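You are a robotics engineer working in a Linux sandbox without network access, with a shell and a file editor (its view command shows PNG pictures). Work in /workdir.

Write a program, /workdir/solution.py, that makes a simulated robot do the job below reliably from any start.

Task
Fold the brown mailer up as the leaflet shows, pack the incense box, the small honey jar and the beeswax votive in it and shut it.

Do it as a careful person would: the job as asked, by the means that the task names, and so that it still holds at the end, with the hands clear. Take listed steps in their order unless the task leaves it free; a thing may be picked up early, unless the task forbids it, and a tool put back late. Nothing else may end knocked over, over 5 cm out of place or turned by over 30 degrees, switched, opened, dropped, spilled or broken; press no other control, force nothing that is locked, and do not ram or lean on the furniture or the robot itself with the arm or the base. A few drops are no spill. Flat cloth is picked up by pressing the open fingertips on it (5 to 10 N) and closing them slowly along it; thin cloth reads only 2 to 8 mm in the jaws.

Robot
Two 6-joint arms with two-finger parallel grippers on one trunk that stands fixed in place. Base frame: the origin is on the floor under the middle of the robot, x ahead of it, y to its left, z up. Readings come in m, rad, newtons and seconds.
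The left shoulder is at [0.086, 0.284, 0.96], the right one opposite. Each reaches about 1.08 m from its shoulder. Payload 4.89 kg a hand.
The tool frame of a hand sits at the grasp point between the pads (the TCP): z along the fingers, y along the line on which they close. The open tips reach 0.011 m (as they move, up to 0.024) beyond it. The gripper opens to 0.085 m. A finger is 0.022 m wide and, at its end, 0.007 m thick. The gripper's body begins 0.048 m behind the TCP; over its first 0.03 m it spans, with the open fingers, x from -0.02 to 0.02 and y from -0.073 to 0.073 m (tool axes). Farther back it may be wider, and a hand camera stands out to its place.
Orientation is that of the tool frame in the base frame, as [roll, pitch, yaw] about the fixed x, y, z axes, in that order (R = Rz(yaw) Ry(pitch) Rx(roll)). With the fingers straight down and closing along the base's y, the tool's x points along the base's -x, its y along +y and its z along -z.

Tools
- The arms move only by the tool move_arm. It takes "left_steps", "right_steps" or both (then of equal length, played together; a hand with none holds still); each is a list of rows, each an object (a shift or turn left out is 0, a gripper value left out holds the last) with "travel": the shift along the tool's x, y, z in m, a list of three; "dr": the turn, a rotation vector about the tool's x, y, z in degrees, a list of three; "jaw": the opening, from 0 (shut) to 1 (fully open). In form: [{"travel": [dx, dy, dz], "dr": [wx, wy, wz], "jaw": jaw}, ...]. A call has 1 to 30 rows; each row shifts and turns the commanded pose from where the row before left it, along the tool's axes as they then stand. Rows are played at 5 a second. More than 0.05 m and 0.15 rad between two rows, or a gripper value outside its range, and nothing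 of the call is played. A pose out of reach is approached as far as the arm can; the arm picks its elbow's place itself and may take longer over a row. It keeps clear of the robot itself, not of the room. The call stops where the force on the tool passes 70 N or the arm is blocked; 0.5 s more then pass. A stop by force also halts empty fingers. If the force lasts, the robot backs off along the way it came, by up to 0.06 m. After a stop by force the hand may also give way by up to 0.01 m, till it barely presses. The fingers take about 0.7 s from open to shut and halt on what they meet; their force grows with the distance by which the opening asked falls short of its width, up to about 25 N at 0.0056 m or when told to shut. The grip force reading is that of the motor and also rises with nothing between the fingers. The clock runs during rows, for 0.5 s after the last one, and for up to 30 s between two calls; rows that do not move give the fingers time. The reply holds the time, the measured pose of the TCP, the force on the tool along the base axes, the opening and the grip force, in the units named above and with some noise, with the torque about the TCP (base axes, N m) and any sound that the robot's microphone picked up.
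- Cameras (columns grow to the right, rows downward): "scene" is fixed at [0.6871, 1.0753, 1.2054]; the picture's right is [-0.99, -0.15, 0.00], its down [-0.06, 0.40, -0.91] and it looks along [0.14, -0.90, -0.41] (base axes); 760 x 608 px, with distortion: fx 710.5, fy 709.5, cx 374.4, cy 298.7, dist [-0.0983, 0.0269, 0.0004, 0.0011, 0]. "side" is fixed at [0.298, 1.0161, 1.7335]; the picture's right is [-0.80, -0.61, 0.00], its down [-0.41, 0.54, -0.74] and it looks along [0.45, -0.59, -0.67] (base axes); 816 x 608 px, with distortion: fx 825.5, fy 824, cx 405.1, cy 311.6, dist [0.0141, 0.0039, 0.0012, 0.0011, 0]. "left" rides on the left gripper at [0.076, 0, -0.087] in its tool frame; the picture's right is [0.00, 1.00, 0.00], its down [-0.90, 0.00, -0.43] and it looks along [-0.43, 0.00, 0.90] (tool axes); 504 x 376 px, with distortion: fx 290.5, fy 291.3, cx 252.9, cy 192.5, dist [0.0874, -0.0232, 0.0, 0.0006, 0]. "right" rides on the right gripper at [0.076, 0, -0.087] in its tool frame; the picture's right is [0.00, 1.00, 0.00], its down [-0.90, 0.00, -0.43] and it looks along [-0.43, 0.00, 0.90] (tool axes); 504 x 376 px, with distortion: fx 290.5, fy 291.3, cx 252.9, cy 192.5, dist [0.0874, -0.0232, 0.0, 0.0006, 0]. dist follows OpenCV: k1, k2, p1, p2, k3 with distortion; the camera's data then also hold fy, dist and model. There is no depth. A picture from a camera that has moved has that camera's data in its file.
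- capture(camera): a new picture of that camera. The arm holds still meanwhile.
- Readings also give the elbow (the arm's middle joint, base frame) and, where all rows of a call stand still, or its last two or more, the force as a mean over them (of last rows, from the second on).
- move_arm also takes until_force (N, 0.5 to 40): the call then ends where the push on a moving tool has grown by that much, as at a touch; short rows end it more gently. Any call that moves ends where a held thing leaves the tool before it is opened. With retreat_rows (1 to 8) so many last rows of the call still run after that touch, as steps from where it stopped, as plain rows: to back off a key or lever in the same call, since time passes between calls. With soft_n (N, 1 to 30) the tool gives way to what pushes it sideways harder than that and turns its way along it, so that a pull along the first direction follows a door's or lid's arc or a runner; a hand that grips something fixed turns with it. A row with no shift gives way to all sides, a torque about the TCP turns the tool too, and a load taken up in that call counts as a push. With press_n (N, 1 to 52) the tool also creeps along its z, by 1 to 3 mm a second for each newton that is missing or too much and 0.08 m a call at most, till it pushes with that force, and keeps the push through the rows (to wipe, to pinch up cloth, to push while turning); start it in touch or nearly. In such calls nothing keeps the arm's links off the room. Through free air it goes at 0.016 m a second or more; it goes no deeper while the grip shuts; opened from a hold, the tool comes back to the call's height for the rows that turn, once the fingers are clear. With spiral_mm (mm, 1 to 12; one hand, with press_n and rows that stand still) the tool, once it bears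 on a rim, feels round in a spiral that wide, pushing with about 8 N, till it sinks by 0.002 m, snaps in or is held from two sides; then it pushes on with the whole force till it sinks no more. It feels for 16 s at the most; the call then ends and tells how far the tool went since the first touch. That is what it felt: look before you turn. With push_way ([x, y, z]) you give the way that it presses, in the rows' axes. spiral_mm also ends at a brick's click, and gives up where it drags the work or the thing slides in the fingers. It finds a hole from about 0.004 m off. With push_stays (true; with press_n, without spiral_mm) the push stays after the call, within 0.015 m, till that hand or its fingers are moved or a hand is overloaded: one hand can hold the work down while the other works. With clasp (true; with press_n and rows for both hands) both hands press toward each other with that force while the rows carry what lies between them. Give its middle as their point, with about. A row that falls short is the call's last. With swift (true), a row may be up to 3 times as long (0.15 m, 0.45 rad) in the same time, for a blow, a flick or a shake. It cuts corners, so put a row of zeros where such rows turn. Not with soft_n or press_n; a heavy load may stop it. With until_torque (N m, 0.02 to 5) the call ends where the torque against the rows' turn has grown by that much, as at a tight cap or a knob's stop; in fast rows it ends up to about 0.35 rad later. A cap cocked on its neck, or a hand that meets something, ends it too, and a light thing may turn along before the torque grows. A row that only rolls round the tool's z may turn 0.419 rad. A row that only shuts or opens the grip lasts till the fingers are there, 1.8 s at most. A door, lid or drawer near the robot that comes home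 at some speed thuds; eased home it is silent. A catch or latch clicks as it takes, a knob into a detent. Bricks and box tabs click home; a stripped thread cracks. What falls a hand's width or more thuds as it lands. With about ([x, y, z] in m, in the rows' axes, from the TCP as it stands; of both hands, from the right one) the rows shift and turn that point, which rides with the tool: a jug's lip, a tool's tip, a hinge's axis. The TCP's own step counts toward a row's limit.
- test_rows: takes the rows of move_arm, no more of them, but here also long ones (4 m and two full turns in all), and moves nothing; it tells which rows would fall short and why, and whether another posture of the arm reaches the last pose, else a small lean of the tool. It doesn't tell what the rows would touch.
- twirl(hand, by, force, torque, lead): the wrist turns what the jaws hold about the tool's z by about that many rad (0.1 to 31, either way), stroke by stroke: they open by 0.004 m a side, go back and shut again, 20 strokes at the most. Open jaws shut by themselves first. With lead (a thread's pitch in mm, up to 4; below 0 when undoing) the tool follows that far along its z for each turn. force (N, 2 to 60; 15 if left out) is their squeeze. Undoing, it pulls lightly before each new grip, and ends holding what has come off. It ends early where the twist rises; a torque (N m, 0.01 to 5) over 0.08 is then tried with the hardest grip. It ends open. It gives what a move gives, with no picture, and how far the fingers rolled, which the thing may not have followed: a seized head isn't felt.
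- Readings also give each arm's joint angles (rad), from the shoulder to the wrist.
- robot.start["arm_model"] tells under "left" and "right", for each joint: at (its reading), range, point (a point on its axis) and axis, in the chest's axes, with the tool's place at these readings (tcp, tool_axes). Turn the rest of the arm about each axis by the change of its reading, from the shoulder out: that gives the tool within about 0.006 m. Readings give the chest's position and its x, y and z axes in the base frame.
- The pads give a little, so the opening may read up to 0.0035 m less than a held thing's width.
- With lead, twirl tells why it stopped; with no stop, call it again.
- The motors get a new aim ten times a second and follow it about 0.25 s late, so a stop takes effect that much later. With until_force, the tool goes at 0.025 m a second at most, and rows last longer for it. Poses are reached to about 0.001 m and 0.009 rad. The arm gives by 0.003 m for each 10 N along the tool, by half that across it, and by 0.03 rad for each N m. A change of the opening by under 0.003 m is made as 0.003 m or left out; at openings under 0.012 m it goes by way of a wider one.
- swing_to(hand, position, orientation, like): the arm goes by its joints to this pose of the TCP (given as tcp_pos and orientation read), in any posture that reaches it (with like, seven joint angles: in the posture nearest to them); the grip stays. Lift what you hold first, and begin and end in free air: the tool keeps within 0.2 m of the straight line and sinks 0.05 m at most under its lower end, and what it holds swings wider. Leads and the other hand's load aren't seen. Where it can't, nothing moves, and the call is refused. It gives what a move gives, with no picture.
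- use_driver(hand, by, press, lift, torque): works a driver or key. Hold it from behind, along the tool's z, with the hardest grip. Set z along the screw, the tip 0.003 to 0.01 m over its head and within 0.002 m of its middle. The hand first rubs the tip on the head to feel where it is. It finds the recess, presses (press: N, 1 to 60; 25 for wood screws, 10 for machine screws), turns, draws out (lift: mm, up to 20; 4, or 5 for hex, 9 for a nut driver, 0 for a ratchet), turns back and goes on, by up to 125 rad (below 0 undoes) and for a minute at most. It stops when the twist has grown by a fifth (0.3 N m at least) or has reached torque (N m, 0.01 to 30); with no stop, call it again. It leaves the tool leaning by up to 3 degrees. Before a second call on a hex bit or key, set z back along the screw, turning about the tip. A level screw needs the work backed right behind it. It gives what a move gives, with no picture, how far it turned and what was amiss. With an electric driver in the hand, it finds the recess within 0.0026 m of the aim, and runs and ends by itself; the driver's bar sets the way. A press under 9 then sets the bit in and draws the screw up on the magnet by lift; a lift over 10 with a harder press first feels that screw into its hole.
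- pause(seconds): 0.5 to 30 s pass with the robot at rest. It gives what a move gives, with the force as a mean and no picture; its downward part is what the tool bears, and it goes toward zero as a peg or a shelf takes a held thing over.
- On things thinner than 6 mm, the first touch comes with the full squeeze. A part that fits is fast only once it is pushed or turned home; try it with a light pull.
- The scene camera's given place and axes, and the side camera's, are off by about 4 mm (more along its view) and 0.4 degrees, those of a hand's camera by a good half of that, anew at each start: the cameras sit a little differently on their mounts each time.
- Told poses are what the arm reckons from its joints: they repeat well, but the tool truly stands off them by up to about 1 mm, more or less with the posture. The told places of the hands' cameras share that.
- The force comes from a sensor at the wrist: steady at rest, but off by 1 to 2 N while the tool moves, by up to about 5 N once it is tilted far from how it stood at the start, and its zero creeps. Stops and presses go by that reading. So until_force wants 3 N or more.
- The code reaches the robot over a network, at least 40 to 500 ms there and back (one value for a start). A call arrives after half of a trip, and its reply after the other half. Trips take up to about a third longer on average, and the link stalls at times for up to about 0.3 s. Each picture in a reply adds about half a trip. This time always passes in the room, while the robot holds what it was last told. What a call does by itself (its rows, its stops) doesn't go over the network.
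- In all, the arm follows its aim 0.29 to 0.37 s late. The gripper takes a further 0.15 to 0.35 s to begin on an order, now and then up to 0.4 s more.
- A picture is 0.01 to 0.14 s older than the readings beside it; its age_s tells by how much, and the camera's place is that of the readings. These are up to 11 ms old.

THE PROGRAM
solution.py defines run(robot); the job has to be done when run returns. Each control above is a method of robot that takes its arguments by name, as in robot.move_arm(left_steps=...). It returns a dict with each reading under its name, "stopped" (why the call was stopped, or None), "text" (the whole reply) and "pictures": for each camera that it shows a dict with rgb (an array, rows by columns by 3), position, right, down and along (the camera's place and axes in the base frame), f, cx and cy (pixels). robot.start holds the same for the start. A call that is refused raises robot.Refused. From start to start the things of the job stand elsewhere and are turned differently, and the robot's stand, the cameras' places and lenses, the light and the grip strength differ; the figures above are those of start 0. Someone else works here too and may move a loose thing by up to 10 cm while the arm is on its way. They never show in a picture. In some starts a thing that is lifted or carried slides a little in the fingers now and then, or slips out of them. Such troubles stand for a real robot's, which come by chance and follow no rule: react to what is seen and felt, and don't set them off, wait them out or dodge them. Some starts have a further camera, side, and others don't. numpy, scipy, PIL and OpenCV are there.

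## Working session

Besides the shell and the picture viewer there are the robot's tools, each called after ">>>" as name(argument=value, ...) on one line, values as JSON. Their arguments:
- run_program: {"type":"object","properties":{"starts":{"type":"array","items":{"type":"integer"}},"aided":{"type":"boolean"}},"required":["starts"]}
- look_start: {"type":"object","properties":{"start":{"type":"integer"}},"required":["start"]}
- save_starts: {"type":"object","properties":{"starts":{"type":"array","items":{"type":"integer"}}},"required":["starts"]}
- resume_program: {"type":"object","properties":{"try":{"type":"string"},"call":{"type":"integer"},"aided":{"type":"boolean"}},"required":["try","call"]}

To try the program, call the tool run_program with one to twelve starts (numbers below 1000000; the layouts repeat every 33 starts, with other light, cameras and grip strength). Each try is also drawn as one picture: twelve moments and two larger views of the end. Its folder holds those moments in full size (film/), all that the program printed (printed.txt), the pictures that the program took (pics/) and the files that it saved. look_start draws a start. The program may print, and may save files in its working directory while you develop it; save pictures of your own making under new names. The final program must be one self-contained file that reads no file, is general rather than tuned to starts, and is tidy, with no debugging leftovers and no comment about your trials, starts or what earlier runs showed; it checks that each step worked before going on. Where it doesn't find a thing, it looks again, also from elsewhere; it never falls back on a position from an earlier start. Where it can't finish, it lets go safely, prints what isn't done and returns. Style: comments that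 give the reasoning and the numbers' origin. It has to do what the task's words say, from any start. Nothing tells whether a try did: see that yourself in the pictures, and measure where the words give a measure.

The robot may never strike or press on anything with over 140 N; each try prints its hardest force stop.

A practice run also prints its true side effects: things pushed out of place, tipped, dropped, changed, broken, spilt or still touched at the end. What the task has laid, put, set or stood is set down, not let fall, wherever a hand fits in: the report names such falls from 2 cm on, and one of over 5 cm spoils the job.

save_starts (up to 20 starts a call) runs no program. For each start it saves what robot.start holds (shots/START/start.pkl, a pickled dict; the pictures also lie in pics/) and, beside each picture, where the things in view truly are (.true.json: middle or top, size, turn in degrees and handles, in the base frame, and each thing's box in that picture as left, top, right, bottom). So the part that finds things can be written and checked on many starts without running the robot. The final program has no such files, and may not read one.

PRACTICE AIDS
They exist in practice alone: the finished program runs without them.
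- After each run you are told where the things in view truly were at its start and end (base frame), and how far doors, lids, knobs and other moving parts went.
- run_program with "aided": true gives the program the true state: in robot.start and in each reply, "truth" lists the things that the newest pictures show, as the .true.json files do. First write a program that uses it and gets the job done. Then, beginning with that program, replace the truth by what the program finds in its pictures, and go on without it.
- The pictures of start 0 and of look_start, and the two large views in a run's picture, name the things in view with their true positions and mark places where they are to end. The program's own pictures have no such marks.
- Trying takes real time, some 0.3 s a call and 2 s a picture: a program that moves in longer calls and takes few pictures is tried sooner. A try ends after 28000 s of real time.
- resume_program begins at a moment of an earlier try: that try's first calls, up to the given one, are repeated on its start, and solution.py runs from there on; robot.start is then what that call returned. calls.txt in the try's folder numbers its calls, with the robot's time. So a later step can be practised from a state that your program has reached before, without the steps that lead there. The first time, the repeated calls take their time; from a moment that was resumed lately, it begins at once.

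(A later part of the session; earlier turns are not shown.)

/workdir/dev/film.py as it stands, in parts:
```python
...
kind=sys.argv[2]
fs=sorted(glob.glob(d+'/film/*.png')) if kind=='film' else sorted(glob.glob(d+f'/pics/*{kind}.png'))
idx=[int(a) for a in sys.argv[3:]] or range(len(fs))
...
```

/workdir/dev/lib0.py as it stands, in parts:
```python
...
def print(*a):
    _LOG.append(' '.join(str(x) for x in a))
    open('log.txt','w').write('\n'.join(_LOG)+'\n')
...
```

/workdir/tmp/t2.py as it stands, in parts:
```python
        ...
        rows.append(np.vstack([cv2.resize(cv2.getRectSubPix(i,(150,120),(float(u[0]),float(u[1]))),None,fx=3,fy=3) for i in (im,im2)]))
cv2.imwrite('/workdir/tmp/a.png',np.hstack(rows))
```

>>> run_program(starts=[112,113,114,115,116,117,118,119,120,121])

```text
start 112: the program ran to its end; ended at 759 s after 369 calls; force stops 0; side effects: none; picture: runs/058_start112/film.png
truly, at the start (base frame, m): brown mailer middle [0.703, 0.104, 0.741], turned -103.0 degrees; incense box middle [0.795, -0.184, 0.753], turned 128.0 degrees; brown mailer inside top [0.707, 0.103, 0.743], turned -103.0 degrees; small honey jar middle [0.866, 0.457, 0.759], turned -13.0 degrees; beeswax votive middle [0.921, 0.298, 0.756], turned -118.0 degrees; brown mailer right inner wall middle [0.659, -0.093, 0.741], turned to 0.0 degrees (shut 90.0, open 0.0); brown mailer right wall top middle [0.667, -0.06, 0.741], turned to 0.0 degrees (shut 90.0, open 0.0); brown mailer left front ear middle [0.65, 0.241, 0.741], turned to -0.0 degrees (shut 90.0, open 0.0); brown mailer right outer wall middle [0.674, -0.027, 0.741], turned to -0.0 degrees (shut 90.0, open 0.0); brown mailer right front ear middle [0.597, 0.001, 0.741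], turned to -0.0 degrees (shut 90.0, open 0.0); brown mailer right back ear middle [0.756, -0.034, 0.741], turned to 0.0 degrees (shut 90.0, open 0.0); brown mailer left wall top middle [0.74, 0.267, 0.741], turned to 0.0 degrees (shut 90.0, open 0.0); brown mailer front wall middle [0.622, 0.122, 0.741], turned to -0.0 degrees (shut 90.0, open 0.0); brown mailer left outer wall middle [0.732, 0.234, 0.741], turned to -0.0 degrees (shut 90.0, open 0.0); brown mailer left inner wall middle [0.747, 0.3, 0.741], turned to 0.0 degrees (shut 90.0, open 0.0); brown mailer right lid wing middle [0.839, -0.044, 0.741], turned to 0.0 degrees (shut 90.0, open 0.0)
truly, at the end (base frame, m): brown mailer middle [0.699, 0.096, 0.741], turned -90.0 degrees; incense box middle [0.701, 0.036, 0.756], turned 180.0 degrees; brown mailer inside top [0.703, 0.096, 0.743], turned -90.0 degrees; small honey jar middle [0.718, 0.096, 0.762], turned -22.0 degrees; beeswax votive middle [0.681, 0.138, 0.76], turned -117.0 degrees; brown mailer right wall top middle [0.699, -0.004, 0.803], turned to 81.9 degrees (shut 90.0, open 0.0); brown mailer left wall top middle [0.698, 0.197, 0.803], turned to 82.5 degrees (shut 90.0, open 0.0); brown mailer right front ear middle [0.67, -0.004, 0.771], turned to 89.5 degrees (shut 90.0, open 0.0); brown mailer left front ear middle [0.668, 0.196, 0.771], turned to 89.5 degrees (shut 90.0, open 0.0); brown mailer right outer wall middle [0.699, -0.007, 0.772], turned to 89.6 degrees (shut 90.0, open 0.0); brown mailer left outer wall middle [0.698, 0.2, 0.772], turned to 89.6 degrees (shut 90.0, open 0.0); brown mailer right lid wing middle [0.7, 0.004, 0.778], turned to 89.0 degrees (shut 90.0, open 0.0); brown mailer right inner wall middle [0.699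, 0.0, 0.774], turned to 97.4 degrees (shut 90.0, open 0.0); brown mailer left lid wing middle [0.699, 0.189, 0.778], turned to 89.0 degrees (shut 90.0, open 0.0); brown mailer left inner wall middle [0.698, 0.193, 0.773], turned to 96.8 degrees (shut 90.0, open 0.0); brown mailer right back ear middle [0.728, -0.004, 0.77], turned to 89.5 degrees (shut 90.0, open 0.0)
truly, parts that move: brown mailer right inner wall turns from 90 (shut) to 0 (open) degrees: 0 at the start, 0 to 106.2 on the way, 97.4 at the end; brown mailer right wall top turns from 90 (shut) to 0 (open) degrees: 0 at the start, 0 to 98.8 on the way, 81.9 at the end; brown mailer left front ear turns from 90 (shut) to 0 (open) degrees: -0 at the start, -78.8 to 152.5 on the way, 89.5 at the end; brown mailer right outer wall turns from 90 (shut) to 0 (open) degrees: -0 at the start, -0 to 90.4 on the way, 89.6 at the end; brown mailer right front ear turns from 90 (shut) to 0 (open) degrees: -0 at the start, -78.8 to 152.7 on the way, 89.5 at the end; brown mailer right back ear turns from 90 (shut) to 0 (open) degrees: 0 at the start, -78.8 to 157 on the way, 89.5 at the end; brown mailer left wall top turns from 90 (shut) to 0 (open) degrees: 0 at the start, 0 to 90.9 on the way, 82.5 at the end; brown mailer front wall turns from 90 (shut) to 0 (open) degrees: -0 at the start, -0 to 163.4 on the way, 89.2 at the end
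The mailer is folded, packed and shut.

start 113: the program ran to its end; ended at 816 s after 325 calls; force stops 0; side effects: none; picture: runs/058_start113/film.png
truly, at the start (base frame, m): brown mailer middle [0.785, 0.332, 0.741], turned 150.0 degrees; incense box middle [0.824, -0.002, 0.753], turned 41.0 degrees; brown mailer inside top [0.783, 0.328, 0.743], turned 150.0 degrees; small honey jar middle [0.739, 0.68, 0.759], turned 114.0 degrees; beeswax votive middle [0.792, 0.556, 0.756], turned -158.0 degrees; brown mailer right inner wall middle [0.611, 0.433, 0.741], turned to -0.0 degrees (shut 90.0, open 0.0); brown mailer right wall top middle [0.64, 0.416, 0.741], turned to -0.0 degrees (shut 90.0, open 0.0); brown mailer tuck flap middle [0.663, 0.122, 0.741], turned to -0.0 degrees (shut 90.0, open 0.0); brown mailer right front ear middle [0.72, 0.464, 0.741], turned to -0.0 degrees (shut 90.0, open 0.0); brown mailer right outer wall middle [0.669, 0.399, 0.741], turned to -0.0 degrees (shut 90.0, open 0.0); brown mailer lid middle [0.703, 0.19, 0.741], turned to -0.0 degrees (shut 90.0, open 0.0); brown mailer right back ear middle [0.638, 0.323, 0.741], turned to 0.0 degrees (shut 90.0, open 0.0); brown mailer right lid wing middle [0.604, 0.247, 0.741], turned to 0.0 degrees (shut 90.0, open 0.0); brown mailer left lid wing middle [0.801, 0.132, 0.741], turned to 0.0 degrees (shut 90.0, open 0.0); brown mailer back wall middle [0.743, 0.26, 0.741], turned to -0.0 degrees (shut 90.0, open 0.0); brown mailer front wall middle [0.827, 0.403, 0.741], turned to -0.0 degrees (shut 90.0, open 0.0)
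truly, at the end (base frame, m): brown mailer middle [0.698, 0.095, 0.741], turned -90.0 degrees; incense box middle [0.7, 0.034, 0.756], turned 0.0 degrees; brown mailer inside top [0.702, 0.095, 0.743], turned -90.0 degrees; small honey jar middle [0.716, 0.096, 0.762], turned 84.0 degrees; beeswax votive middle [0.681, 0.137, 0.76], turned -178.0 degrees; brown mailer right wall top middle [0.697, -0.005, 0.803], turned to 81.8 degrees (shut 90.0, open 0.0); brown mailer left wall top middle [0.698, 0.196, 0.803], turned to 82.4 degrees (shut 90.0, open 0.0); brown mailer right front ear middle [0.667, -0.004, 0.771], turned to 89.5 degrees (shut 90.0, open 0.0); brown mailer left front ear middle [0.668, 0.196, 0.771], turned to 89.5 degrees (shut 90.0, open 0.0); brown mailer right outer wall middle [0.697, -0.008, 0.772], turned to 89.6 degrees (shut 90.0, open 0.0); brown mailer right lid wing middle [0.698, 0.003, 0.778], turned to 89.0 degrees (shut 90.0, open 0.0); brown mailer right inner wall middle [0.697, -0.001, 0.774], turned to 97.4 degrees (shut 90.0, open 0.0); brown mailer left outer wall middle [0.698, 0.199, 0.772], turned to 89.6 degrees (shut 90.0, open 0.0); brown mailer left lid wing middle [0.699, 0.188, 0.778], turned to 89.0 degrees (shut 90.0, open 0.0); brown mailer left inner wall middle [0.698, 0.192, 0.773], turned to 96.9 degrees (shut 90.0, open 0.0); brown mailer right back ear middle [0.726, -0.005, 0.77], turned to 89.5 degrees (shut 90.0, open 0.0)
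truly, parts that move: brown mailer right inner wall turns from 90 (shut) to 0 (open) degrees: -0 at the start, -0 to 106.4 on the way, 97.4 at the end; brown mailer right wall top turns from 90 (shut) to 0 (open) degrees: -0 at the start, -0 to 98.8 on the way, 81.8 at the end; brown mailer tuck flap turns from 90 (shut) to 0 (open) degrees: -0 at the start, -5.4 to 122.3 on the way, 88.2 at the end; brown mailer right front ear turns from 90 (shut) to 0 (open) degrees: -0 at the start, -78 to 155.5 on the way, 89.5 at the end; brown mailer right outer wall turns from 90 (shut) to 0 (open) degrees: -0 at the start, -0 to 90.4 on the way, 89.6 at the end; brown mailer lid turns from 90 (shut) to 0 (open) degrees: -0 at the start, -21.2 to 91.4 on the way, 91.3 at the end; brown mailer right back ear turns from 90 (shut) to 0 (open) degrees: 0 at the start, -78.8 to 155 on the way, 89.5 at the end; brown mailer right lid wing turns from 90 (shut) to 0 (open) degrees: 0 at the start, 0 to 166.4 on the way, 89 at the end
The mailer is folded, packed and shut.

start 114: the program ran to its end; ended at 756 s after 346 calls; force stops 0; side effects: none; picture: runs/058_start114/film.png
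truly, at the start (base frame, m): brown mailer middle [0.778, 0.237, 0.741], turned -119.0 degrees; incense box middle [0.792, -0.02, 0.753], turned 0.0 degrees; brown mailer inside top [0.782, 0.235, 0.743], turned -119.0 degrees; small honey jar middle [0.708, 0.645, 0.759], turned -1.0 degrees; beeswax votive middle [0.878, 0.674, 0.756], turned 75.0 degrees; brown mailer right inner wall middle [0.679, 0.062, 0.741], turned to 0.0 degrees (shut 90.0, open 0.0); brown mailer right front ear middle [0.647, 0.17, 0.741], turned to -0.0 degrees (shut 90.0, open 0.0); brown mailer right wall top middle [0.696, 0.091, 0.741], turned to 0.0 degrees (shut 90.0, open 0.0); brown mailer left front ear middle [0.768, 0.384, 0.741], turned to -0.0 degrees (shut 90.0, open 0.0); brown mailer right outer wall middle [0.712, 0.121, 0.741], turned to -0.0 degrees (shut 90.0, open 0.0); brown mailer front wall middle [0.706, 0.278, 0.741], turned to -0.0 degrees (shut 90.0, open 0.0); brown mailer right back ear middle [0.789, 0.09, 0.741], turned to 0.0 degrees (shut 90.0, open 0.0)
truly, at the end (base frame, m): brown mailer middle [0.705, 0.097, 0.741], turned -90.0 degrees; incense box middle [0.707, 0.036, 0.756], turned -1.0 degrees; brown mailer inside top [0.709, 0.097, 0.743], turned -90.0 degrees; small honey jar middle [0.724, 0.096, 0.762], turned -32.0 degrees; beeswax votive middle [0.686, 0.139, 0.76], turned 45.0 degrees; brown mailer right wall top middle [0.704, -0.003, 0.803], turned to 81.8 degrees (shut 90.0, open 0.0); brown mailer left wall top middle [0.705, 0.197, 0.803], turned to 82.4 degrees (shut 90.0, open 0.0); brown mailer right front ear middle [0.675, -0.003, 0.771], turned to 89.5 degrees (shut 90.0, open 0.0); brown mailer left front ear middle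 [0.675, 0.197, 0.771], turned to 89.5 degrees (shut 90.0, open 0.0); brown mailer right outer wall middle [0.704, -0.006, 0.772], turned to 89.6 degrees (shut 90.0, open 0.0); brown mailer right inner wall middle [0.704, 0.001, 0.774], turned to 97.4 degrees (shut 90.0, open 0.0); brown mailer right lid wing middle [0.706, 0.005, 0.778], turned to 89.0 degrees (shut 90.0, open 0.0); brown mailer left outer wall middle [0.705, 0.201, 0.772], turned to 89.6 degrees (shut 90.0, open 0.0); brown mailer left inner wall middle [0.705, 0.193, 0.773], turned to 96.9 degrees (shut 90.0, open 0.0); brown mailer left lid wing middle [0.706, 0.189, 0.778], turned to 89.0 degrees (shut 90.0, open 0.0); brown mailer right back ear middle [0.733, -0.003, 0.77], turned to 89.5 degrees (shut 90.0, open 0.0)
truly, parts that move: brown mailer right inner wall turns from 90 (shut) to 0 (open) degrees: 0 at the start, 0 to 106.9 on the way, 97.4 at the end; brown mailer right front ear turns from 90 (shut) to 0 (open) degrees: -0 at the start, -78.8 to 150.4 on the way, 89.5 at the end; brown mailer right wall top turns from 90 (shut) to 0 (open) degrees: 0 at the start, 0 to 99.1 on the way, 81.8 at the end; brown mailer left front ear turns from 90 (shut) to 0 (open) degrees: -0 at the start, -78.8 to 151.8 on the way, 89.5 at the end; brown mailer right outer wall turns from 90 (shut) to 0 (open) degrees: -0 at the start, -0.1 to 90.4 on the way, 89.6 at the end; brown mailer front wall turns from 90 (shut) to 0 (open) degrees: -0 at the start, -0 to 163.2 on the way, 89.3 at the end; brown mailer right back ear turns from 90 (shut) to 0 (open) degrees: 0 at the start, -78.8 to 156.5 on the way, 89.5 at the end; brown mailer back wall turns from 90 (shut) to 0 (open) degrees: -0 at the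 start, -0 to 163 on the way, 91.3 at the end
The mailer is folded, packed and shut.

start 115: the program ran to its end; ended at 739 s after 329 calls; force stops 0; side effects: none; picture: runs/058_start115/film.png
truly, at the start (base frame, m): brown mailer middle [0.842, 0.251, 0.741], turned 88.0 degrees; incense box middle [0.714, -0.174, 0.753], turned -66.0 degrees; brown mailer inside top [0.838, 0.251, 0.743], turned 88.0 degrees; small honey jar middle [0.924, 0.436, 0.759], turned -161.0 degrees; beeswax votive middle [0.735, 0.456, 0.756], turned -122.0 degrees; brown mailer right lid wing middle [0.682, 0.371, 0.741], turned to 0.0 degrees (shut 90.0, open 0.0); brown mailer tuck flap middle [0.6, 0.26, 0.741], turned to -0.0 degrees (shut 90.0, open 0.0); brown mailer lid middle [0.678, 0.257, 0.741], turned to -0.0 degrees (shut 90.0, open 0.0); brown mailer left lid wing middle [0.674, 0.143, 0.741], turned to 0.0 degrees (shut 90.0, open 0.0); brown mailer right back ear middle [0.766, 0.377, 0.741], turned to 0.0 degrees (shut 90.0, open 0.0); brown mailer left back ear middle [0.756, 0.131, 0.741], turned to 0.0 degrees (shut 90.0, open 0.0); brown mailer left inner wall middle [0.835, 0.05, 0.741], turned to 0.0 degrees (shut 90.0, open 0.0); brown mailer back wall middle [0.759, 0.254, 0.741], turned to -0.0 degrees (shut 90.0, open 0.0); brown mailer left wall top middle [0.836, 0.083, 0.741], turned to 0.0 degrees (shut 90.0, open 0.0); brown mailer left outer wall middle [0.837, 0.117, 0.741], turned to -0.0 degrees (shut 90.0, open 0.0); brown mailer right wall top middle [0.849, 0.419, 0.741], turned to 0.0 degrees (shut 90.0, open 0.0)
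truly, at the end (base frame, m): brown mailer middle [0.701, 0.098, 0.741], turned -90.0 degrees; incense box middle [0.704, 0.037, 0.756], turned 0.0 degrees; brown mailer inside top [0.705, 0.098, 0.743], turned -90.0 degrees; small honey jar middle [0.72, 0.098, 0.762], turned 179.0 degrees; beeswax votive middle [0.684, 0.14, 0.76], turned -132.0 degrees; brown mailer right wall top middle [0.701, -0.003, 0.803], turned to 83.2 degrees (shut 90.0, open 0.0); brown mailer left wall top middle [0.701, 0.198, 0.803], turned to 82.4 degrees (shut 90.0, open 0.0); brown mailer right front ear middle [0.671, -0.003, 0.771], turned to 89.5 degrees (shut 90.0, open 0.0); brown mailer left front ear middle [0.671, 0.198, 0.771], turned to 89.5 degrees (shut 90.0, open 0.0); brown mailer right outer wall middle [0.701, -0.006, 0.772], turned to 89.6 degrees (shut 90.0, open 0.0); brown mailer right lid wing middle [0.703, 0.005, 0.778], turned to 89.0 degrees (shut 90.0, open 0.0); brown mailer right inner wall middle [0.701, 0.001, 0.773], turned to 96.0 degrees (shut 90.0, open 0.0); brown mailer left outer wall middle [0.701, 0.201, 0.772], turned to 89.6 degrees (shut 90.0, open 0.0); brown mailer left inner wall middle [0.701, 0.194, 0.773], turned to 96.9 degrees (shut 90.0, open 0.0); brown mailer left lid wing middle [0.702, 0.19, 0.778], turned to 89.0 degrees (shut 90.0, open 0.0); brown mailer right back ear middle [0.73, -0.002, 0.77], turned to 89.5 degrees (shut 90.0, open 0.0)
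truly, parts that move: brown mailer right lid wing turns from 90 (shut) to 0 (open) degrees: 0 at the start, 0 to 165.8 on the way, 89 at the end; brown mailer tuck flap turns from 90 (shut) to 0 (open) degrees: -0 at the start, -5 to 120.8 on the way, 88.1 at the end; brown mailer lid turns from 90 (shut) to 0 (open) degrees: -0 at the start, -19.1 to 91.5 on the way, 91.5 at the end; brown mailer left lid wing turns from 90 (shut) to 0 (open) degrees: 0 at the start, 0 to 167.1 on the way, 89 at the end; brown mailer right back ear turns from 90 (shut) to 0 (open) degrees: 0 at the start, -78.8 to 155.5 on the way, 89.5 at the end; brown mailer left back ear turns from 90 (shut) to 0 (open) degrees: 0 at the start, -78.8 to 155.4 on the way, 89.5 at the end; brown mailer left inner wall turns from 90 (shut) to 0 (open) degrees: 0 at the start, 0 to 110.4 on the way, 96.9 at the end; brown mailer back wall turns from 90 (shut) to 0 (open) degrees: -0 at the start, -0 to 163 on the way, 91.3 at the end
The mailer is folded, packed and shut.

start 116: the program ran to its end; ended at 843 s after 375 calls; force stops 0; side effects: none; picture: runs/058_start116/film.png
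truly, at the start (base frame, m): brown mailer middle [0.767, 0.232, 0.741], turned -101.0 degrees; incense box middle [0.854, -0.002, 0.753], turned -98.0 degrees; brown mailer inside top [0.771, 0.231, 0.743], turned -101.0 degrees; small honey jar middle [1.052, 0.387, 0.759], turned 44.0 degrees; beeswax votive middle [0.916, 0.421, 0.756], turned -16.0 degrees; brown mailer left front ear middle [0.71, 0.368, 0.741], turned to -0.0 degrees (shut 90.0, open 0.0); brown mailer left inner wall middle [0.805, 0.429, 0.741], turned to 0.0 degrees (shut 90.0, open 0.0); brown mailer left wall top middle [0.799, 0.396, 0.741], turned to 0.0 degrees (shut 90.0, open 0.0); brown mailer left outer wall middle [0.792, 0.363, 0.741], turned to -0.0 degrees (shut 90.0, open 0.0); brown mailer front wall middle [0.686, 0.247, 0.741], turned to -0.0 degrees (shut 90.0, open 0.0); brown mailer right inner wall middle [0.729, 0.034, 0.741], turned to 0.0 degrees (shut 90.0, open 0.0); brown mailer left back ear middle [0.87, 0.337, 0.741], turned to 0.0 degrees (shut 90.0, open 0.0); brown mailer right front ear middle [0.663, 0.126, 0.741], turned to -0.0 degrees (shut 90.0, open 0.0); brown mailer right wall top middle [0.735, 0.067, 0.741], turned to 0.0 degrees (shut 90.0, open 0.0); brown mailer right outer wall middle [0.741, 0.1, 0.741], turned to -0.0 degrees (shut 90.0, open 0.0); brown mailer back wall middle [0.848, 0.216, 0.741], turned to -0.0 degrees (shut 90.0, open 0.0)
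truly, at the end (base frame, m): brown mailer middle [0.697, 0.097, 0.741], turned -91.0 degrees; incense box middle [0.702, 0.038, 0.756], turned 179.0 degrees; brown mailer inside top [0.701, 0.097, 0.743], turned -91.0 degrees; small honey jar middle [0.715, 0.097, 0.762], turned 33.0 degrees; beeswax votive middle [0.68, 0.14, 0.76], turned -27.0 degrees; brown mailer right wall top middle [0.696, -0.003, 0.803], turned to 82.1 degrees (shut 90.0, open 0.0); brown mailer left wall top middle [0.699, 0.197, 0.803], turned to 82.6 degrees (shut 90.0, open 0.0); brown mailer right front ear middle [0.666, -0.003, 0.771], turned to 89.5 degrees (shut 90.0, open 0.0); brown mailer left front ear middle [0.669, 0.197, 0.771], turned to 89.5 degrees (shut 90.0, open 0.0); brown mailer right outer wall middle [0.696, -0.007, 0.772], turned to 89.6 degrees (shut 90.0, open 0.0); brown mailer right lid wing middle [0.697, 0.004, 0.778], turned to 89.0 degrees (shut 90.0, open 0.0); brown mailer right inner wall middle [0.696, 0.0, 0.773], turned to 97.2 degrees (shut 90.0, open 0.0); brown mailer left outer wall middle [0.699, 0.2, 0.772], turned to 89.6 degrees (shut 90.0, open 0.0); brown mailer left lid wing middle [0.7, 0.189, 0.778], turned to 89.0 degrees (shut 90.0, open 0.0); brown mailer left inner wall middle [0.699, 0.193, 0.773], turned to 96.7 degrees (shut 90.0, open 0.0); brown mailer right back ear middle [0.725, -0.004, 0.77], turned to 89.5 degrees (shut 90.0, open 0.0)
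truly, parts that move: brown mailer left front ear turns from 90 (shut) to 0 (open) degrees: -0 at the start, -78.8 to 151.5 on the way, 89.5 at the end; brown mailer left inner wall turns from 90 (shut) to 0 (open) degrees: 0 at the start, 0 to 108.9 on the way, 96.7 at the end; brown mailer left wall top turns from 90 (shut) to 0 (open) degrees: 0 at the start, 0 to 93.6 on the way, 82.6 at the end; brown mailer left outer wall turns from 90 (shut) to 0 (open) degrees: -0 at the start, -0.1 to 90.3 on the way, 89.6 at the end; brown mailer front wall turns from 90 (shut) to 0 (open) degrees: -0 at the start, -0 to 163.2 on the way, 89.2 at the end; brown mailer right inner wall turns from 90 (shut) to 0 (open) degrees: 0 at the start, 0 to 106.2 on the way, 97.2 at the end; brown mailer left back ear turns from 90 (shut) to 0 (open) degrees: 0 at the start, -78.8 to 155.2 on the way, 89.5 at the end; brown mailer right front ear turns from 90 (shut) to 0 (open) degrees: -0 at the start, -78.8 to 152.6 on the way, 89.5 at the end
The mailer is folded, packed and shut.

start 117: the program ran to its end; ended at 766 s after 368 calls; force stops 0; side effects: none; picture: runs/058_start117/film.png
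truly, at the start (base frame, m): brown mailer middle [0.746, 0.275, 0.741], turned -121.0 degrees; incense box middle [0.757, 0.039, 0.753], turned -100.0 degrees; brown mailer inside top [0.75, 0.273, 0.743], turned -121.0 degrees; small honey jar middle [0.875, 0.505, 0.759], turned 15.0 degrees; beeswax votive middle [0.943, 0.402, 0.756], turned 141.0 degrees; brown mailer front wall middle [0.675, 0.317, 0.741], turned to -0.0 degrees (shut 90.0, open 0.0); brown mailer left front ear middle [0.739, 0.422, 0.741], turned to -0.0 degrees (shut 90.0, open 0.0); brown mailer right front ear middle [0.614, 0.211, 0.741], turned to -0.0 degrees (shut 90.0, open 0.0); brown mailer left outer wall middle [0.815, 0.39, 0.741], turned to -0.0 degrees (shut 90.0, open 0.0); brown mailer left wall top middle [0.832, 0.42, 0.741], turned to 0.0 degrees (shut 90.0, open 0.0); brown mailer right inner wall middle [0.644, 0.102, 0.741], turned to 0.0 degrees (shut 90.0, open 0.0); brown mailer right outer wall middle [0.678, 0.16, 0.741], turned to -0.0 degrees (shut 90.0, open 0.0); brown mailer left inner wall middle [0.849, 0.448, 0.741], turned to 0.0 degrees (shut 90.0, open 0.0); brown mailer right wall top middle [0.661, 0.13, 0.741], turned to 0.0 degrees (shut 90.0, open 0.0); brown mailer back wall middle [0.818, 0.233, 0.741], turned to -0.0 degrees (shut 90.0, open 0.0); brown mailer left back ear middle [0.879, 0.339, 0.741], turned to 0.0 degrees (shut 90.0, open 0.0)
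truly, at the end (base frame, m): brown mailer middle [0.7, 0.098, 0.741], turned -90.0 degrees; incense box middle [0.702, 0.037, 0.756], turned 178.0 degrees; brown mailer inside top [0.704, 0.098, 0.743], turned -90.0 degrees; small honey jar middle [0.718, 0.098, 0.762], turned -26.0 degrees; beeswax votive middle [0.68, 0.139, 0.76], turned 133.0 degrees; brown mailer right wall top middle [0.699, -0.002, 0.803], turned to 82.2 degrees (shut 90.0, open 0.0); brown mailer left wall top middle [0.7, 0.198, 0.803], turned to 80.7 degrees (shut 90.0, open 0.0); brown mailer right front ear middle [0.669, -0.002, 0.771], turned to 89.5 degrees (shut 90.0, open 0.0); brown mailer left front ear middle [0.671, 0.198, 0.771], turned to 89.5 degrees (shut 90.0, open 0.0); brown mailer right outer wall middle [0.699, -0.006, 0.772], turned to 89.6 degrees (shut 90.0, open 0.0); brown mailer left outer wall middle [0.7, 0.201, 0.772], turned to 89.6 degrees (shut 90.0, open 0.0); brown mailer right lid wing middle [0.7, 0.006, 0.778], turned to 89.0 degrees (shut 90.0, open 0.0); brown mailer right inner wall middle [0.699, 0.001, 0.773], turned to 97.0 degrees (shut 90.0, open 0.0); brown mailer left inner wall middle [0.7, 0.194, 0.774], turned to 98.5 degrees (shut 90.0, open 0.0); brown mailer left lid wing middle [0.702, 0.19, 0.778], turned to 89.0 degrees (shut 90.0, open 0.0); brown mailer right back ear middle [0.728, -0.002, 0.77], turned to 89.5 degrees (shut 90.0, open 0.0)
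truly, parts that move: brown mailer front wall turns from 90 (shut) to 0 (open) degrees: -0 at the start, -0 to 163.1 on the way, 89.3 at the end; brown mailer left front ear turns from 90 (shut) to 0 (open) degrees: -0 at the start, -78.7 to 149.3 on the way, 89.5 at the end; brown mailer right front ear turns from 90 (shut) to 0 (open) degrees: -0 at the start, -78.7 to 152.5 on the way, 89.5 at the end; brown mailer left outer wall turns from 90 (shut) to 0 (open) degrees: -0 at the start, -0.1 to 90 on the way, 89.6 at the end; brown mailer left wall top turns from 90 (shut) to 0 (open) degrees: 0 at the start, 0 to 89.6 on the way, 80.7 at the end; brown mailer right inner wall turns from 90 (shut) to 0 (open) degrees: 0 at the start, 0 to 105.5 on the way, 97 at the end; brown mailer right outer wall turns from 90 (shut) to 0 (open) degrees: -0 at the start, -0.1 to 90.3 on the way, 89.6 at the end; brown mailer left inner wall turns from 90 (shut) to 0 (open) degrees: 0 at the start, 0 to 109.5 on the way, 98.5 at the end
The mailer is folded, packed and shut.

start 118: the program ran to its end; ended at 744 s after 359 calls; force stops 0; side effects: none; picture: runs/058_start118/film.png
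truly, at the start (base frame, m): brown mailer middle [0.74, 0.198, 0.741], turned -103.0 degrees; incense box middle [0.997, -0.084, 0.753], turned -165.0 degrees; brown mailer inside top [0.744, 0.197, 0.743], turned -103.0 degrees; small honey jar middle [0.932, 0.451, 0.759], turned 112.0 degrees; beeswax votive middle [0.83, 0.466, 0.756], turned -23.0 degrees; brown mailer left front ear middle [0.689, 0.336, 0.741], turned to -0.0 degrees (shut 90.0, open 0.0); brown mailer right inner wall middle [0.694, 0.002, 0.741], turned to 0.0 degrees (shut 90.0, open 0.0); brown mailer front wall middle [0.66, 0.217, 0.741], turned to -0.0 degrees (shut 90.0, open 0.0); brown mailer right wall top middle [0.701, 0.035, 0.741], turned to 0.0 degrees (shut 90.0, open 0.0); brown mailer left outer wall middle [0.771, 0.328, 0.741], turned to -0.0 degrees (shut 90.0, open 0.0); brown mailer left wall top middle [0.779, 0.361, 0.741], turned to 0.0 degrees (shut 90.0, open 0.0); brown mailer left inner wall middle [0.787, 0.393, 0.741], turned to 0.0 degrees (shut 90.0, open 0.0); brown mailer right outer wall middle [0.709, 0.068, 0.741], turned to -0.0 degrees (shut 90.0, open 0.0); brown mailer right front ear middle [0.632, 0.097, 0.741], turned to -0.0 degrees (shut 90.0, open 0.0); brown mailer right back ear middle [0.791, 0.059, 0.741], turned to 0.0 degrees (shut 90.0, open 0.0); brown mailer left back ear middle [0.848, 0.299, 0.741], turned to 0.0 degrees (shut 90.0, open 0.0)
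truly, at the end (base frame, m): brown mailer middle [0.695, 0.096, 0.741], turned -90.0 degrees; incense box middle [0.698, 0.036, 0.756], turned 179.0 degrees; small honey jar middle [0.714, 0.096, 0.762], turned 102.0 degrees; beeswax votive middle [0.68, 0.139, 0.76], turned -31.0 degrees; brown mailer right wall top middle [0.695, -0.004, 0.803], turned to 82.5 degrees (shut 90.0, open 0.0); brown mailer left wall top middle [0.695, 0.197, 0.803], turned to 82.0 degrees (shut 90.0, open 0.0); brown mailer right front ear middle [0.665, -0.004, 0.771], turned to 89.5 degrees (shut 90.0, open 0.0); brown mailer left front ear middle [0.665, 0.196, 0.771], turned to 89.5 degrees (shut 90.0, open 0.0); brown mailer right outer wall middle [0.695, -0.007, 0.772], turned to 89.6 degrees (shut 90.0, open 0.0); brown mailer right lid wing middle [0.696, 0.004, 0.778], turned to 89.0 degrees (shut 90.0, open 0.0); brown mailer right inner wall middle [0.695, 0.0, 0.773], turned to 96.7 degrees (shut 90.0, open 0.0); brown mailer left outer wall middle [0.695, 0.2, 0.772], turned to 89.6 degrees (shut 90.0, open 0.0); brown mailer left inner wall middle [0.695, 0.193, 0.773], turned to 97.2 degrees (shut 90.0, open 0.0); brown mailer left lid wing middle [0.696, 0.189, 0.778], turned to 89.0 degrees (shut 90.0, open 0.0); brown mailer right back ear middle [0.724, -0.004, 0.77], turned to 89.5 degrees (shut 90.0, open 0.0); brown mailer left back ear middle [0.723, 0.197, 0.77], turned to 89.5 degrees (shut 90.0, open 0.0)
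truly, parts that move: brown mailer left front ear turns from 90 (shut) to 0 (open) degrees: -0 at the start, -78.8 to 152.5 on the way, 89.5 at the end; brown mailer right inner wall turns from 90 (shut) to 0 (open) degrees: 0 at the start, 0 to 105.8 on the way, 96.7 at the end; brown mailer front wall turns from 90 (shut) to 0 (open) degrees: -0 at the start, -0 to 163.4 on the way, 89.2 at the end; brown mailer right wall top turns from 90 (shut) to 0 (open) degrees: 0 at the start, 0 to 99.1 on the way, 82.5 at the end; brown mailer left outer wall turns from 90 (shut) to 0 (open) degrees: -0 at the start, -0.1 to 90.4 on the way, 89.6 at the end; brown mailer left wall top turns from 90 (shut) to 0 (open) degrees: 0 at the start, 0 to 91.2 on the way, 82 at the end; brown mailer left inner wall turns from 90 (shut) to 0 (open) degrees: 0 at the start, 0 to 110.6 on the way, 97.2 at the end; brown mailer right outer wall turns from 90 (shut) to 0 (open) degrees: -0 at the start, -0.1 to 90.4 on the way, 89.6 at the end
The mailer is folded, packed and shut.

start 119: the program ran to its end; ended at 766 s after 363 calls; force stops 0; side effects: none; picture: runs/058_start119/film.png
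truly, at the start (base frame, m): brown mailer middle [0.75, 0.199, 0.741], turned -101.0 degrees; incense box middle [0.98, -0.06, 0.753], turned 139.0 degrees; brown mailer inside top [0.754, 0.198, 0.743], turned -101.0 degrees; small honey jar middle [0.868, 0.52, 0.759], turned -58.0 degrees; beeswax votive middle [0.77, 0.487, 0.756], turned 117.0 degrees; brown mailer left front ear middle [0.694, 0.335, 0.741], turned to -0.0 degrees (shut 90.0, open 0.0); brown mailer left inner wall middle [0.789, 0.396, 0.741], turned to 0.0 degrees (shut 90.0, open 0.0); brown mailer right inner wall middle [0.711, 0.001, 0.741], turned to 0.0 degrees (shut 90.0, open 0.0); brown mailer right front ear middle [0.646, 0.094, 0.741], turned to -0.0 degrees (shut 90.0, open 0.0); brown mailer left wall top middle [0.783, 0.363, 0.741], turned to 0.0 degrees (shut 90.0, open 0.0); brown mailer right wall top middle [0.717, 0.034, 0.741], turned to 0.0 degrees (shut 90.0, open 0.0); brown mailer left outer wall middle [0.776, 0.33, 0.741], turned to -0.0 degrees (shut 90.0, open 0.0); brown mailer right outer wall middle [0.724, 0.067, 0.741], turned to -0.0 degrees (shut 90.0, open 0.0); brown mailer front wall middle [0.669, 0.215, 0.741], turned to -0.0 degrees (shut 90.0, open 0.0); brown mailer right back ear middle [0.806, 0.062, 0.741], turned to 0.0 degrees (shut 90.0, open 0.0); brown mailer left back ear middle [0.854, 0.303, 0.741], turned to 0.0 degrees (shut 90.0, open 0.0)
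truly, at the end (base frame, m): brown mailer middle [0.696, 0.098, 0.741], turned -91.0 degrees; incense box middle [0.699, 0.037, 0.756], turned 179.0 degrees; brown mailer inside top [0.7, 0.098, 0.743], turned -91.0 degrees; small honey jar middle [0.716, 0.098, 0.762], turned -79.0 degrees; beeswax votive middle [0.68, 0.141, 0.76], turned 97.0 degrees; brown mailer right wall top middle [0.695, -0.002, 0.803], turned to 82.7 degrees (shut 90.0, open 0.0); brown mailer left wall top middle [0.698, 0.198, 0.803], turned to 81.5 degrees (shut 90.0, open 0.0); brown mailer right front ear middle [0.665, -0.002, 0.771], turned to 89.5 degrees (shut 90.0, open 0.0); brown mailer left front ear middle [0.668, 0.198, 0.771], turned to 89.5 degrees (shut 90.0, open 0.0); brown mailer right outer wall middle [0.695, -0.006, 0.772], turned to 89.6 degrees (shut 90.0, open 0.0); brown mailer right lid wing middle [0.696, 0.005, 0.778], turned to 89.0 degrees (shut 90.0, open 0.0); brown mailer right inner wall middle [0.695, 0.001, 0.773], turned to 96.6 degrees (shut 90.0, open 0.0); brown mailer left outer wall middle [0.698, 0.201, 0.772], turned to 89.6 degrees (shut 90.0, open 0.0); brown mailer left lid wing middle [0.699, 0.19, 0.778], turned to 89.0 degrees (shut 90.0, open 0.0); brown mailer left inner wall middle [0.698, 0.194, 0.774], turned to 97.7 degrees (shut 90.0, open 0.0); brown mailer right back ear middle [0.724, -0.003, 0.77], turned to 89.5 degrees (shut 90.0, open 0.0)
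truly, parts that move: brown mailer left front ear turns from 90 (shut) to 0 (open) degrees: -0 at the start, -78.8 to 152.6 on the way, 89.5 at the end; brown mailer left inner wall turns from 90 (shut) to 0 (open) degrees: 0 at the start, 0 to 110.5 on the way, 97.7 at the end; brown mailer right inner wall turns from 90 (shut) to 0 (open) degrees: 0 at the start, 0 to 106.5 on the way, 96.6 at the end; brown mailer right front ear turns from 90 (shut) to 0 (open) degrees: -0 at the start, -78.8 to 153.7 on the way, 89.5 at the end; brown mailer left wall top turns from 90 (shut) to 0 (open) degrees: 0 at the start, 0 to 91.6 on the way, 81.5 at the end; brown mailer right wall top turns from 90 (shut) to 0 (open) degrees: 0 at the start, 0 to 99 on the way, 82.7 at the end; brown mailer left outer wall turns from 90 (shut) to 0 (open) degrees: -0 at the start, -0.1 to 90.3 on the way, 89.6 at the end; brown mailer right outer wall turns from 90 (shut) to 0 (open) degrees: -0 at the start, -0 to 90.4 on the way, 89.6 at the end
The mailer is folded, packed and shut.

start 120: the program ran to its end; ended at 840 s after 344 calls; force stops 0; side effects: none; picture: runs/058_start120/film.png
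truly, at the start (base frame, m): brown mailer middle [0.749, 0.18, 0.741], turned -120.0 degrees; incense box middle [0.89, -0.088, 0.753], turned 156.0 degrees; brown mailer inside top [0.753, 0.178, 0.743], turned -120.0 degrees; small honey jar middle [0.856, 0.482, 0.759], turned -172.0 degrees; beeswax votive middle [0.958, 0.389, 0.756], turned 40.0 degrees; brown mailer right inner wall middle [0.65, 0.005, 0.741], turned to 0.0 degrees (shut 90.0, open 0.0); brown mailer right wall top middle [0.666, 0.034, 0.741], turned to 0.0 degrees (shut 90.0, open 0.0); brown mailer left front ear middle [0.739, 0.327, 0.741], turned to -0.0 degrees (shut 90.0, open 0.0); brown mailer front wall middle [0.678, 0.22, 0.741], turned to -0.0 degrees (shut 90.0, open 0.0); brown mailer right outer wall middle [0.683, 0.063, 0.741], turned to -0.0 degrees (shut 90.0, open 0.0); brown mailer right front ear middle [0.618, 0.113, 0.741], turned to -0.0 degrees (shut 90.0, open 0.0); brown mailer right back ear middle [0.759, 0.032, 0.741], turned to 0.0 degrees (shut 90.0, open 0.0); brown mailer left outer wall middle [0.816, 0.296, 0.741], turned to -0.0 degrees (shut 90.0, open 0.0); brown mailer left wall top middle [0.833, 0.325, 0.741], turned to 0.0 degrees (shut 90.0, open 0.0); brown mailer right lid wing middle [0.836, -0.001, 0.741], turned to 0.0 degrees (shut 90.0, open 0.0); brown mailer left inner wall middle [0.849, 0.354, 0.741], turned to 0.0 degrees (shut 90.0, open 0.0)
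truly, at the end (base frame, m): brown mailer middle [0.697, 0.096, 0.741], turned -90.0 degrees; incense box middle [0.703, 0.034, 0.756], turned 180.0 degrees; brown mailer inside top [0.701, 0.096, 0.743], turned -90.0 degrees; small honey jar middle [0.717, 0.096, 0.762], turned 179.0 degrees; beeswax votive middle [0.679, 0.138, 0.76], turned 30.0 degrees; brown mailer right wall top middle [0.698, -0.005, 0.803], turned to 81.7 degrees (shut 90.0, open 0.0); brown mailer left wall top middle [0.697, 0.196, 0.803], turned to 82.1 degrees (shut 90.0, open 0.0); brown mailer right front ear middle [0.668, -0.005, 0.771], turned to 89.5 degrees (shut 90.0, open 0.0); brown mailer left front ear middle [0.667, 0.196, 0.771], turned to 89.5 degrees (shut 90.0, open 0.0); brown mailer right outer wall middle [0.698, -0.008, 0.772], turned to 89.6 degrees (shut 90.0, open 0.0); brown mailer right inner wall middle [0.698, -0.001, 0.774], turned to 97.6 degrees (shut 90.0, open 0.0); brown mailer right lid wing middle [0.699, 0.003, 0.778], turned to 89.5 degrees (shut 90.0, open 0.0); brown mailer left outer wall middle [0.697, 0.199, 0.772], turned to 89.6 degrees (shut 90.0, open 0.0); brown mailer left inner wall middle [0.697, 0.192, 0.773], turned to 97.2 degrees (shut 90.0, open 0.0); brown mailer left lid wing middle [0.698, 0.188, 0.778], turned to 89.0 degrees (shut 90.0, open 0.0); brown mailer right back ear middle [0.726, -0.004, 0.77], turned to 89.5 degrees (shut 90.0, open 0.0)
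truly, parts that move: brown mailer right inner wall turns from 90 (shut) to 0 (open) degrees: 0 at the start, 0 to 106.4 on the way, 97.6 at the end; brown mailer right wall top turns from 90 (shut) to 0 (open) degrees: 0 at the start, 0 to 99.1 on the way, 81.7 at the end; brown mailer left front ear turns from 90 (shut) to 0 (open) degrees: -0 at the start, -78.1 to 151.3 on the way, 89.5 at the end; brown mailer front wall turns from 90 (shut) to 0 (open) degrees: -0 at the start, -0 to 162.8 on the way, 89.3 at the end; brown mailer right outer wall turns from 90 (shut) to 0 (open) degrees: -0 at the start, -0 to 90.4 on the way, 89.6 at the end; brown mailer right front ear turns from 90 (shut) to 0 (open) degrees: -0 at the start, -78.1 to 154.5 on the way, 89.5 at the end; brown mailer right back ear turns from 90 (shut) to 0 (open) degrees: 0 at the start, -78.7 to 154.9 on the way, 89.5 at the end; brown mailer left outer wall turns from 90 (shut) to 0 (open) degrees: -0 at the start, -0.1 to 90.2 on the way, 89.6 at the end
The mailer is folded, packed and shut.

start 121: the program ran to its end; ended at 802 s after 351 calls; force stops 0; side effects: none; picture: runs/058_start121/film.png
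truly, at the start (base frame, m): brown mailer middle [0.737, 0.138, 0.741], turned -99.0 degrees; incense box middle [0.881, -0.24, 0.753], turned 138.0 degrees; brown mailer inside top [0.741, 0.138, 0.743], turned -99.0 degrees; small honey jar middle [0.808, 0.53, 0.759], turned -22.0 degrees; beeswax votive middle [0.895, 0.427, 0.756], turned -6.0 degrees; brown mailer right inner wall middle [0.706, -0.06, 0.741], turned to 0.0 degrees (shut 90.0, open 0.0); brown mailer left inner wall middle [0.767, 0.337, 0.741], turned to 0.0 degrees (shut 90.0, open 0.0); brown mailer right wall top middle [0.711, -0.028, 0.741], turned to 0.0 degrees (shut 90.0, open 0.0); brown mailer left front ear middle [0.675, 0.272, 0.741], turned to -0.0 degrees (shut 90.0, open 0.0); brown mailer left wall top middle [0.762, 0.304, 0.741], turned to 0.0 degrees (shut 90.0, open 0.0); brown mailer right outer wall middle [0.716, 0.006, 0.741], turned to -0.0 degrees (shut 90.0, open 0.0); brown mailer right front ear middle [0.637, 0.029, 0.741], turned to -0.0 degrees (shut 90.0, open 0.0); brown mailer left outer wall middle [0.757, 0.271, 0.741], turned to -0.0 degrees (shut 90.0, open 0.0); brown mailer right back ear middle [0.799, 0.004, 0.741], turned to 0.0 degrees (shut 90.0, open 0.0); brown mailer right lid wing middle [0.882, 0.0, 0.741], turned to 0.0 degrees (shut 90.0, open 0.0); brown mailer left back ear middle [0.836, 0.247, 0.741], turned to 0.0 degrees (shut 90.0, open 0.0)
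truly, at the end (base frame, m): brown mailer middle [0.697, 0.097, 0.741], turned -90.0 degrees; incense box middle [0.7, 0.036, 0.756], turned 179.0 degrees; brown mailer inside top [0.701, 0.097, 0.743], turned -90.0 degrees; small honey jar middle [0.717, 0.097, 0.762], turned -42.0 degrees; beeswax votive middle [0.679, 0.139, 0.76], turned -26.0 degrees; brown mailer right wall top middle [0.696, -0.003, 0.803], turned to 82.9 degrees (shut 90.0, open 0.0); brown mailer left wall top middle [0.697, 0.197, 0.803], turned to 83.1 degrees (shut 90.0, open 0.0); brown mailer right front ear middle [0.666, -0.003, 0.771], turned to 89.5 degrees (shut 90.0, open 0.0); brown mailer left front ear middle [0.667, 0.197, 0.771], turned to 89.5 degrees (shut 90.0, open 0.0); brown mailer right outer wall middle [0.696, -0.006, 0.772], turned to 89.6 degrees (shut 90.0, open 0.0); brown mailer right lid wing middle [0.697, 0.005, 0.778], turned to 89.0 degrees (shut 90.0, open 0.0); brown mailer right inner wall middle [0.696, 0.001, 0.773], turned to 96.4 degrees (shut 90.0, open 0.0); brown mailer left outer wall middle [0.697, 0.201, 0.772], turned to 89.6 degrees (shut 90.0, open 0.0); brown mailer left lid wing middle [0.698, 0.19, 0.778], turned to 89.0 degrees (shut 90.0, open 0.0); brown mailer left inner wall middle [0.697, 0.194, 0.773], turned to 96.2 degrees (shut 90.0, open 0.0); brown mailer right back ear middle [0.725, -0.003, 0.77], turned to 89.5 degrees (shut 90.0, open 0.0)
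truly, parts that move: brown mailer right inner wall turns from 90 (shut) to 0 (open) degrees: 0 at the start, 0 to 105.8 on the way, 96.4 at the end; brown mailer left inner wall turns from 90 (shut) to 0 (open) degrees: 0 at the start, 0 to 108.5 on the way, 96.2 at the end; brown mailer right wall top turns from 90 (shut) to 0 (open) degrees: 0 at the start, 0 to 99.1 on the way, 82.9 at the end; brown mailer left front ear turns from 90 (shut) to 0 (open) degrees: -0 at the start, -78.6 to 152.5 on the way, 89.5 at the end; brown mailer left wall top turns from 90 (shut) to 0 (open) degrees: 0 at the start, 0 to 97.7 on the way, 83.1 at the end; brown mailer right outer wall turns from 90 (shut) to 0 (open) degrees: -0 at the start, -0.1 to 90.3 on the way, 89.6 at the end; brown mailer right front ear turns from 90 (shut) to 0 (open) degrees: -0 at the start, -78.6 to 152.9 on the way, 89.5 at the end; brown mailer left outer wall turns from 90 (shut) to 0 (open) degrees: -0 at the start, -0.1 to 90.4 on the way, 89.6 at the end
The mailer is folded, packed and shut.
```

```bash
cd /workdir && cp solution.py dev/final_058.py && cmp solution.py runs/058_start112/solution.py && ls runs/058_start112 runs/058_start112/film && python3 - <<'E'
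import cv2,glob,numpy as np
ims=[]
for d in sorted(glob.glob('/workdir/runs/058_*')):
    f=sorted(glob.glob(d+'/film/*.png'))[-1];im=cv2.imread(f);H,W=im.shape[:2]
    im=cv2.resize(im[int(H*.2):int(H*.72),int(W*.28):int(W*.85)],(380,280),interpolation=cv2.INTER_CUBIC)
    cv2.putText(im,d[-3:],(5,22),0,0.8,(0,255,255),2);ims.append(im)
ims+=[ims[0]*0]*2
cv2.imwrite('/workdir/tmp/a.png',np.vstack([np.hstack(ims[i:i+4]) for i in (0,4,8)]))
E
for d in runs/058_*; do python3 - $d <<'E'
import sys
L=[l.split() for l in open(sys.argv[1]+'/calls.txt')]
c=[l[3]=='capture' for l in L]+[False]
print(sys.argv[1][-3:],'close looks at',[(L[i][0],L[i][1]) for i in range(1,len(L)) if c[i] and not c[i-1] and not c[i+1]], {len(l) for l in L})
E
done
```

```text
runs/058_start112:
calls.txt
film
film.png
pics
printed.txt
solution.py

runs/058_start112/film:
00_0s.png
01_26s.png
02_64s.png
03_90s.png
04_125s.png
05_179s.png
06_229s.png
07_322s.png
08_403s.png
09_501s.png
10_698s.png
11_759s.png
112 close looks at [('12', '16.2'), ('24', '39.7'), ('252', '494.7'), ('276', '548.1'), ('292', '582.4')] {4}
113 close looks at [('12', '23.2'), ('208', '506.0'), ('232', '568.1'), ('248', '611.5')] {4}
114 close looks at [('12', '19.5'), ('227', '481.4'), ('251', '534.6'), ('267', '572.8')] {4}
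115 close looks at [('12', '18.7'), ('24', '44.6'), ('211', '461.6'), ('235', '516.9'), ('251', '553.1')] {4}
116 close looks at [('12', '20.5'), ('238', '522.9'), ('270', '590.0'), ('282', '615.3'), ('298', '653.6')] {4}
117 close looks at [('12', '18.0'), ('24', '41.8'), ('249', '500.0'), ('273', '552.4'), ('289', '587.9')] {4}
118 close looks at [('12', '18.2'), ('233', '473.1'), ('257', '525.6'), ('281', '569.3')] {4}
119 close looks at [('12', '18.7'), ('244', '496.6'), ('268', '549.8'), ('284', '585.1')] {4}
120 close looks at [('12', '22.0'), ('226', '537.8'), ('250', '597.3'), ('266', '637.8')] {4}
121 close looks at [('219', '488.2'), ('243', '545.1'), ('259', '583.6'), ('272', '609.7')] {4}
```

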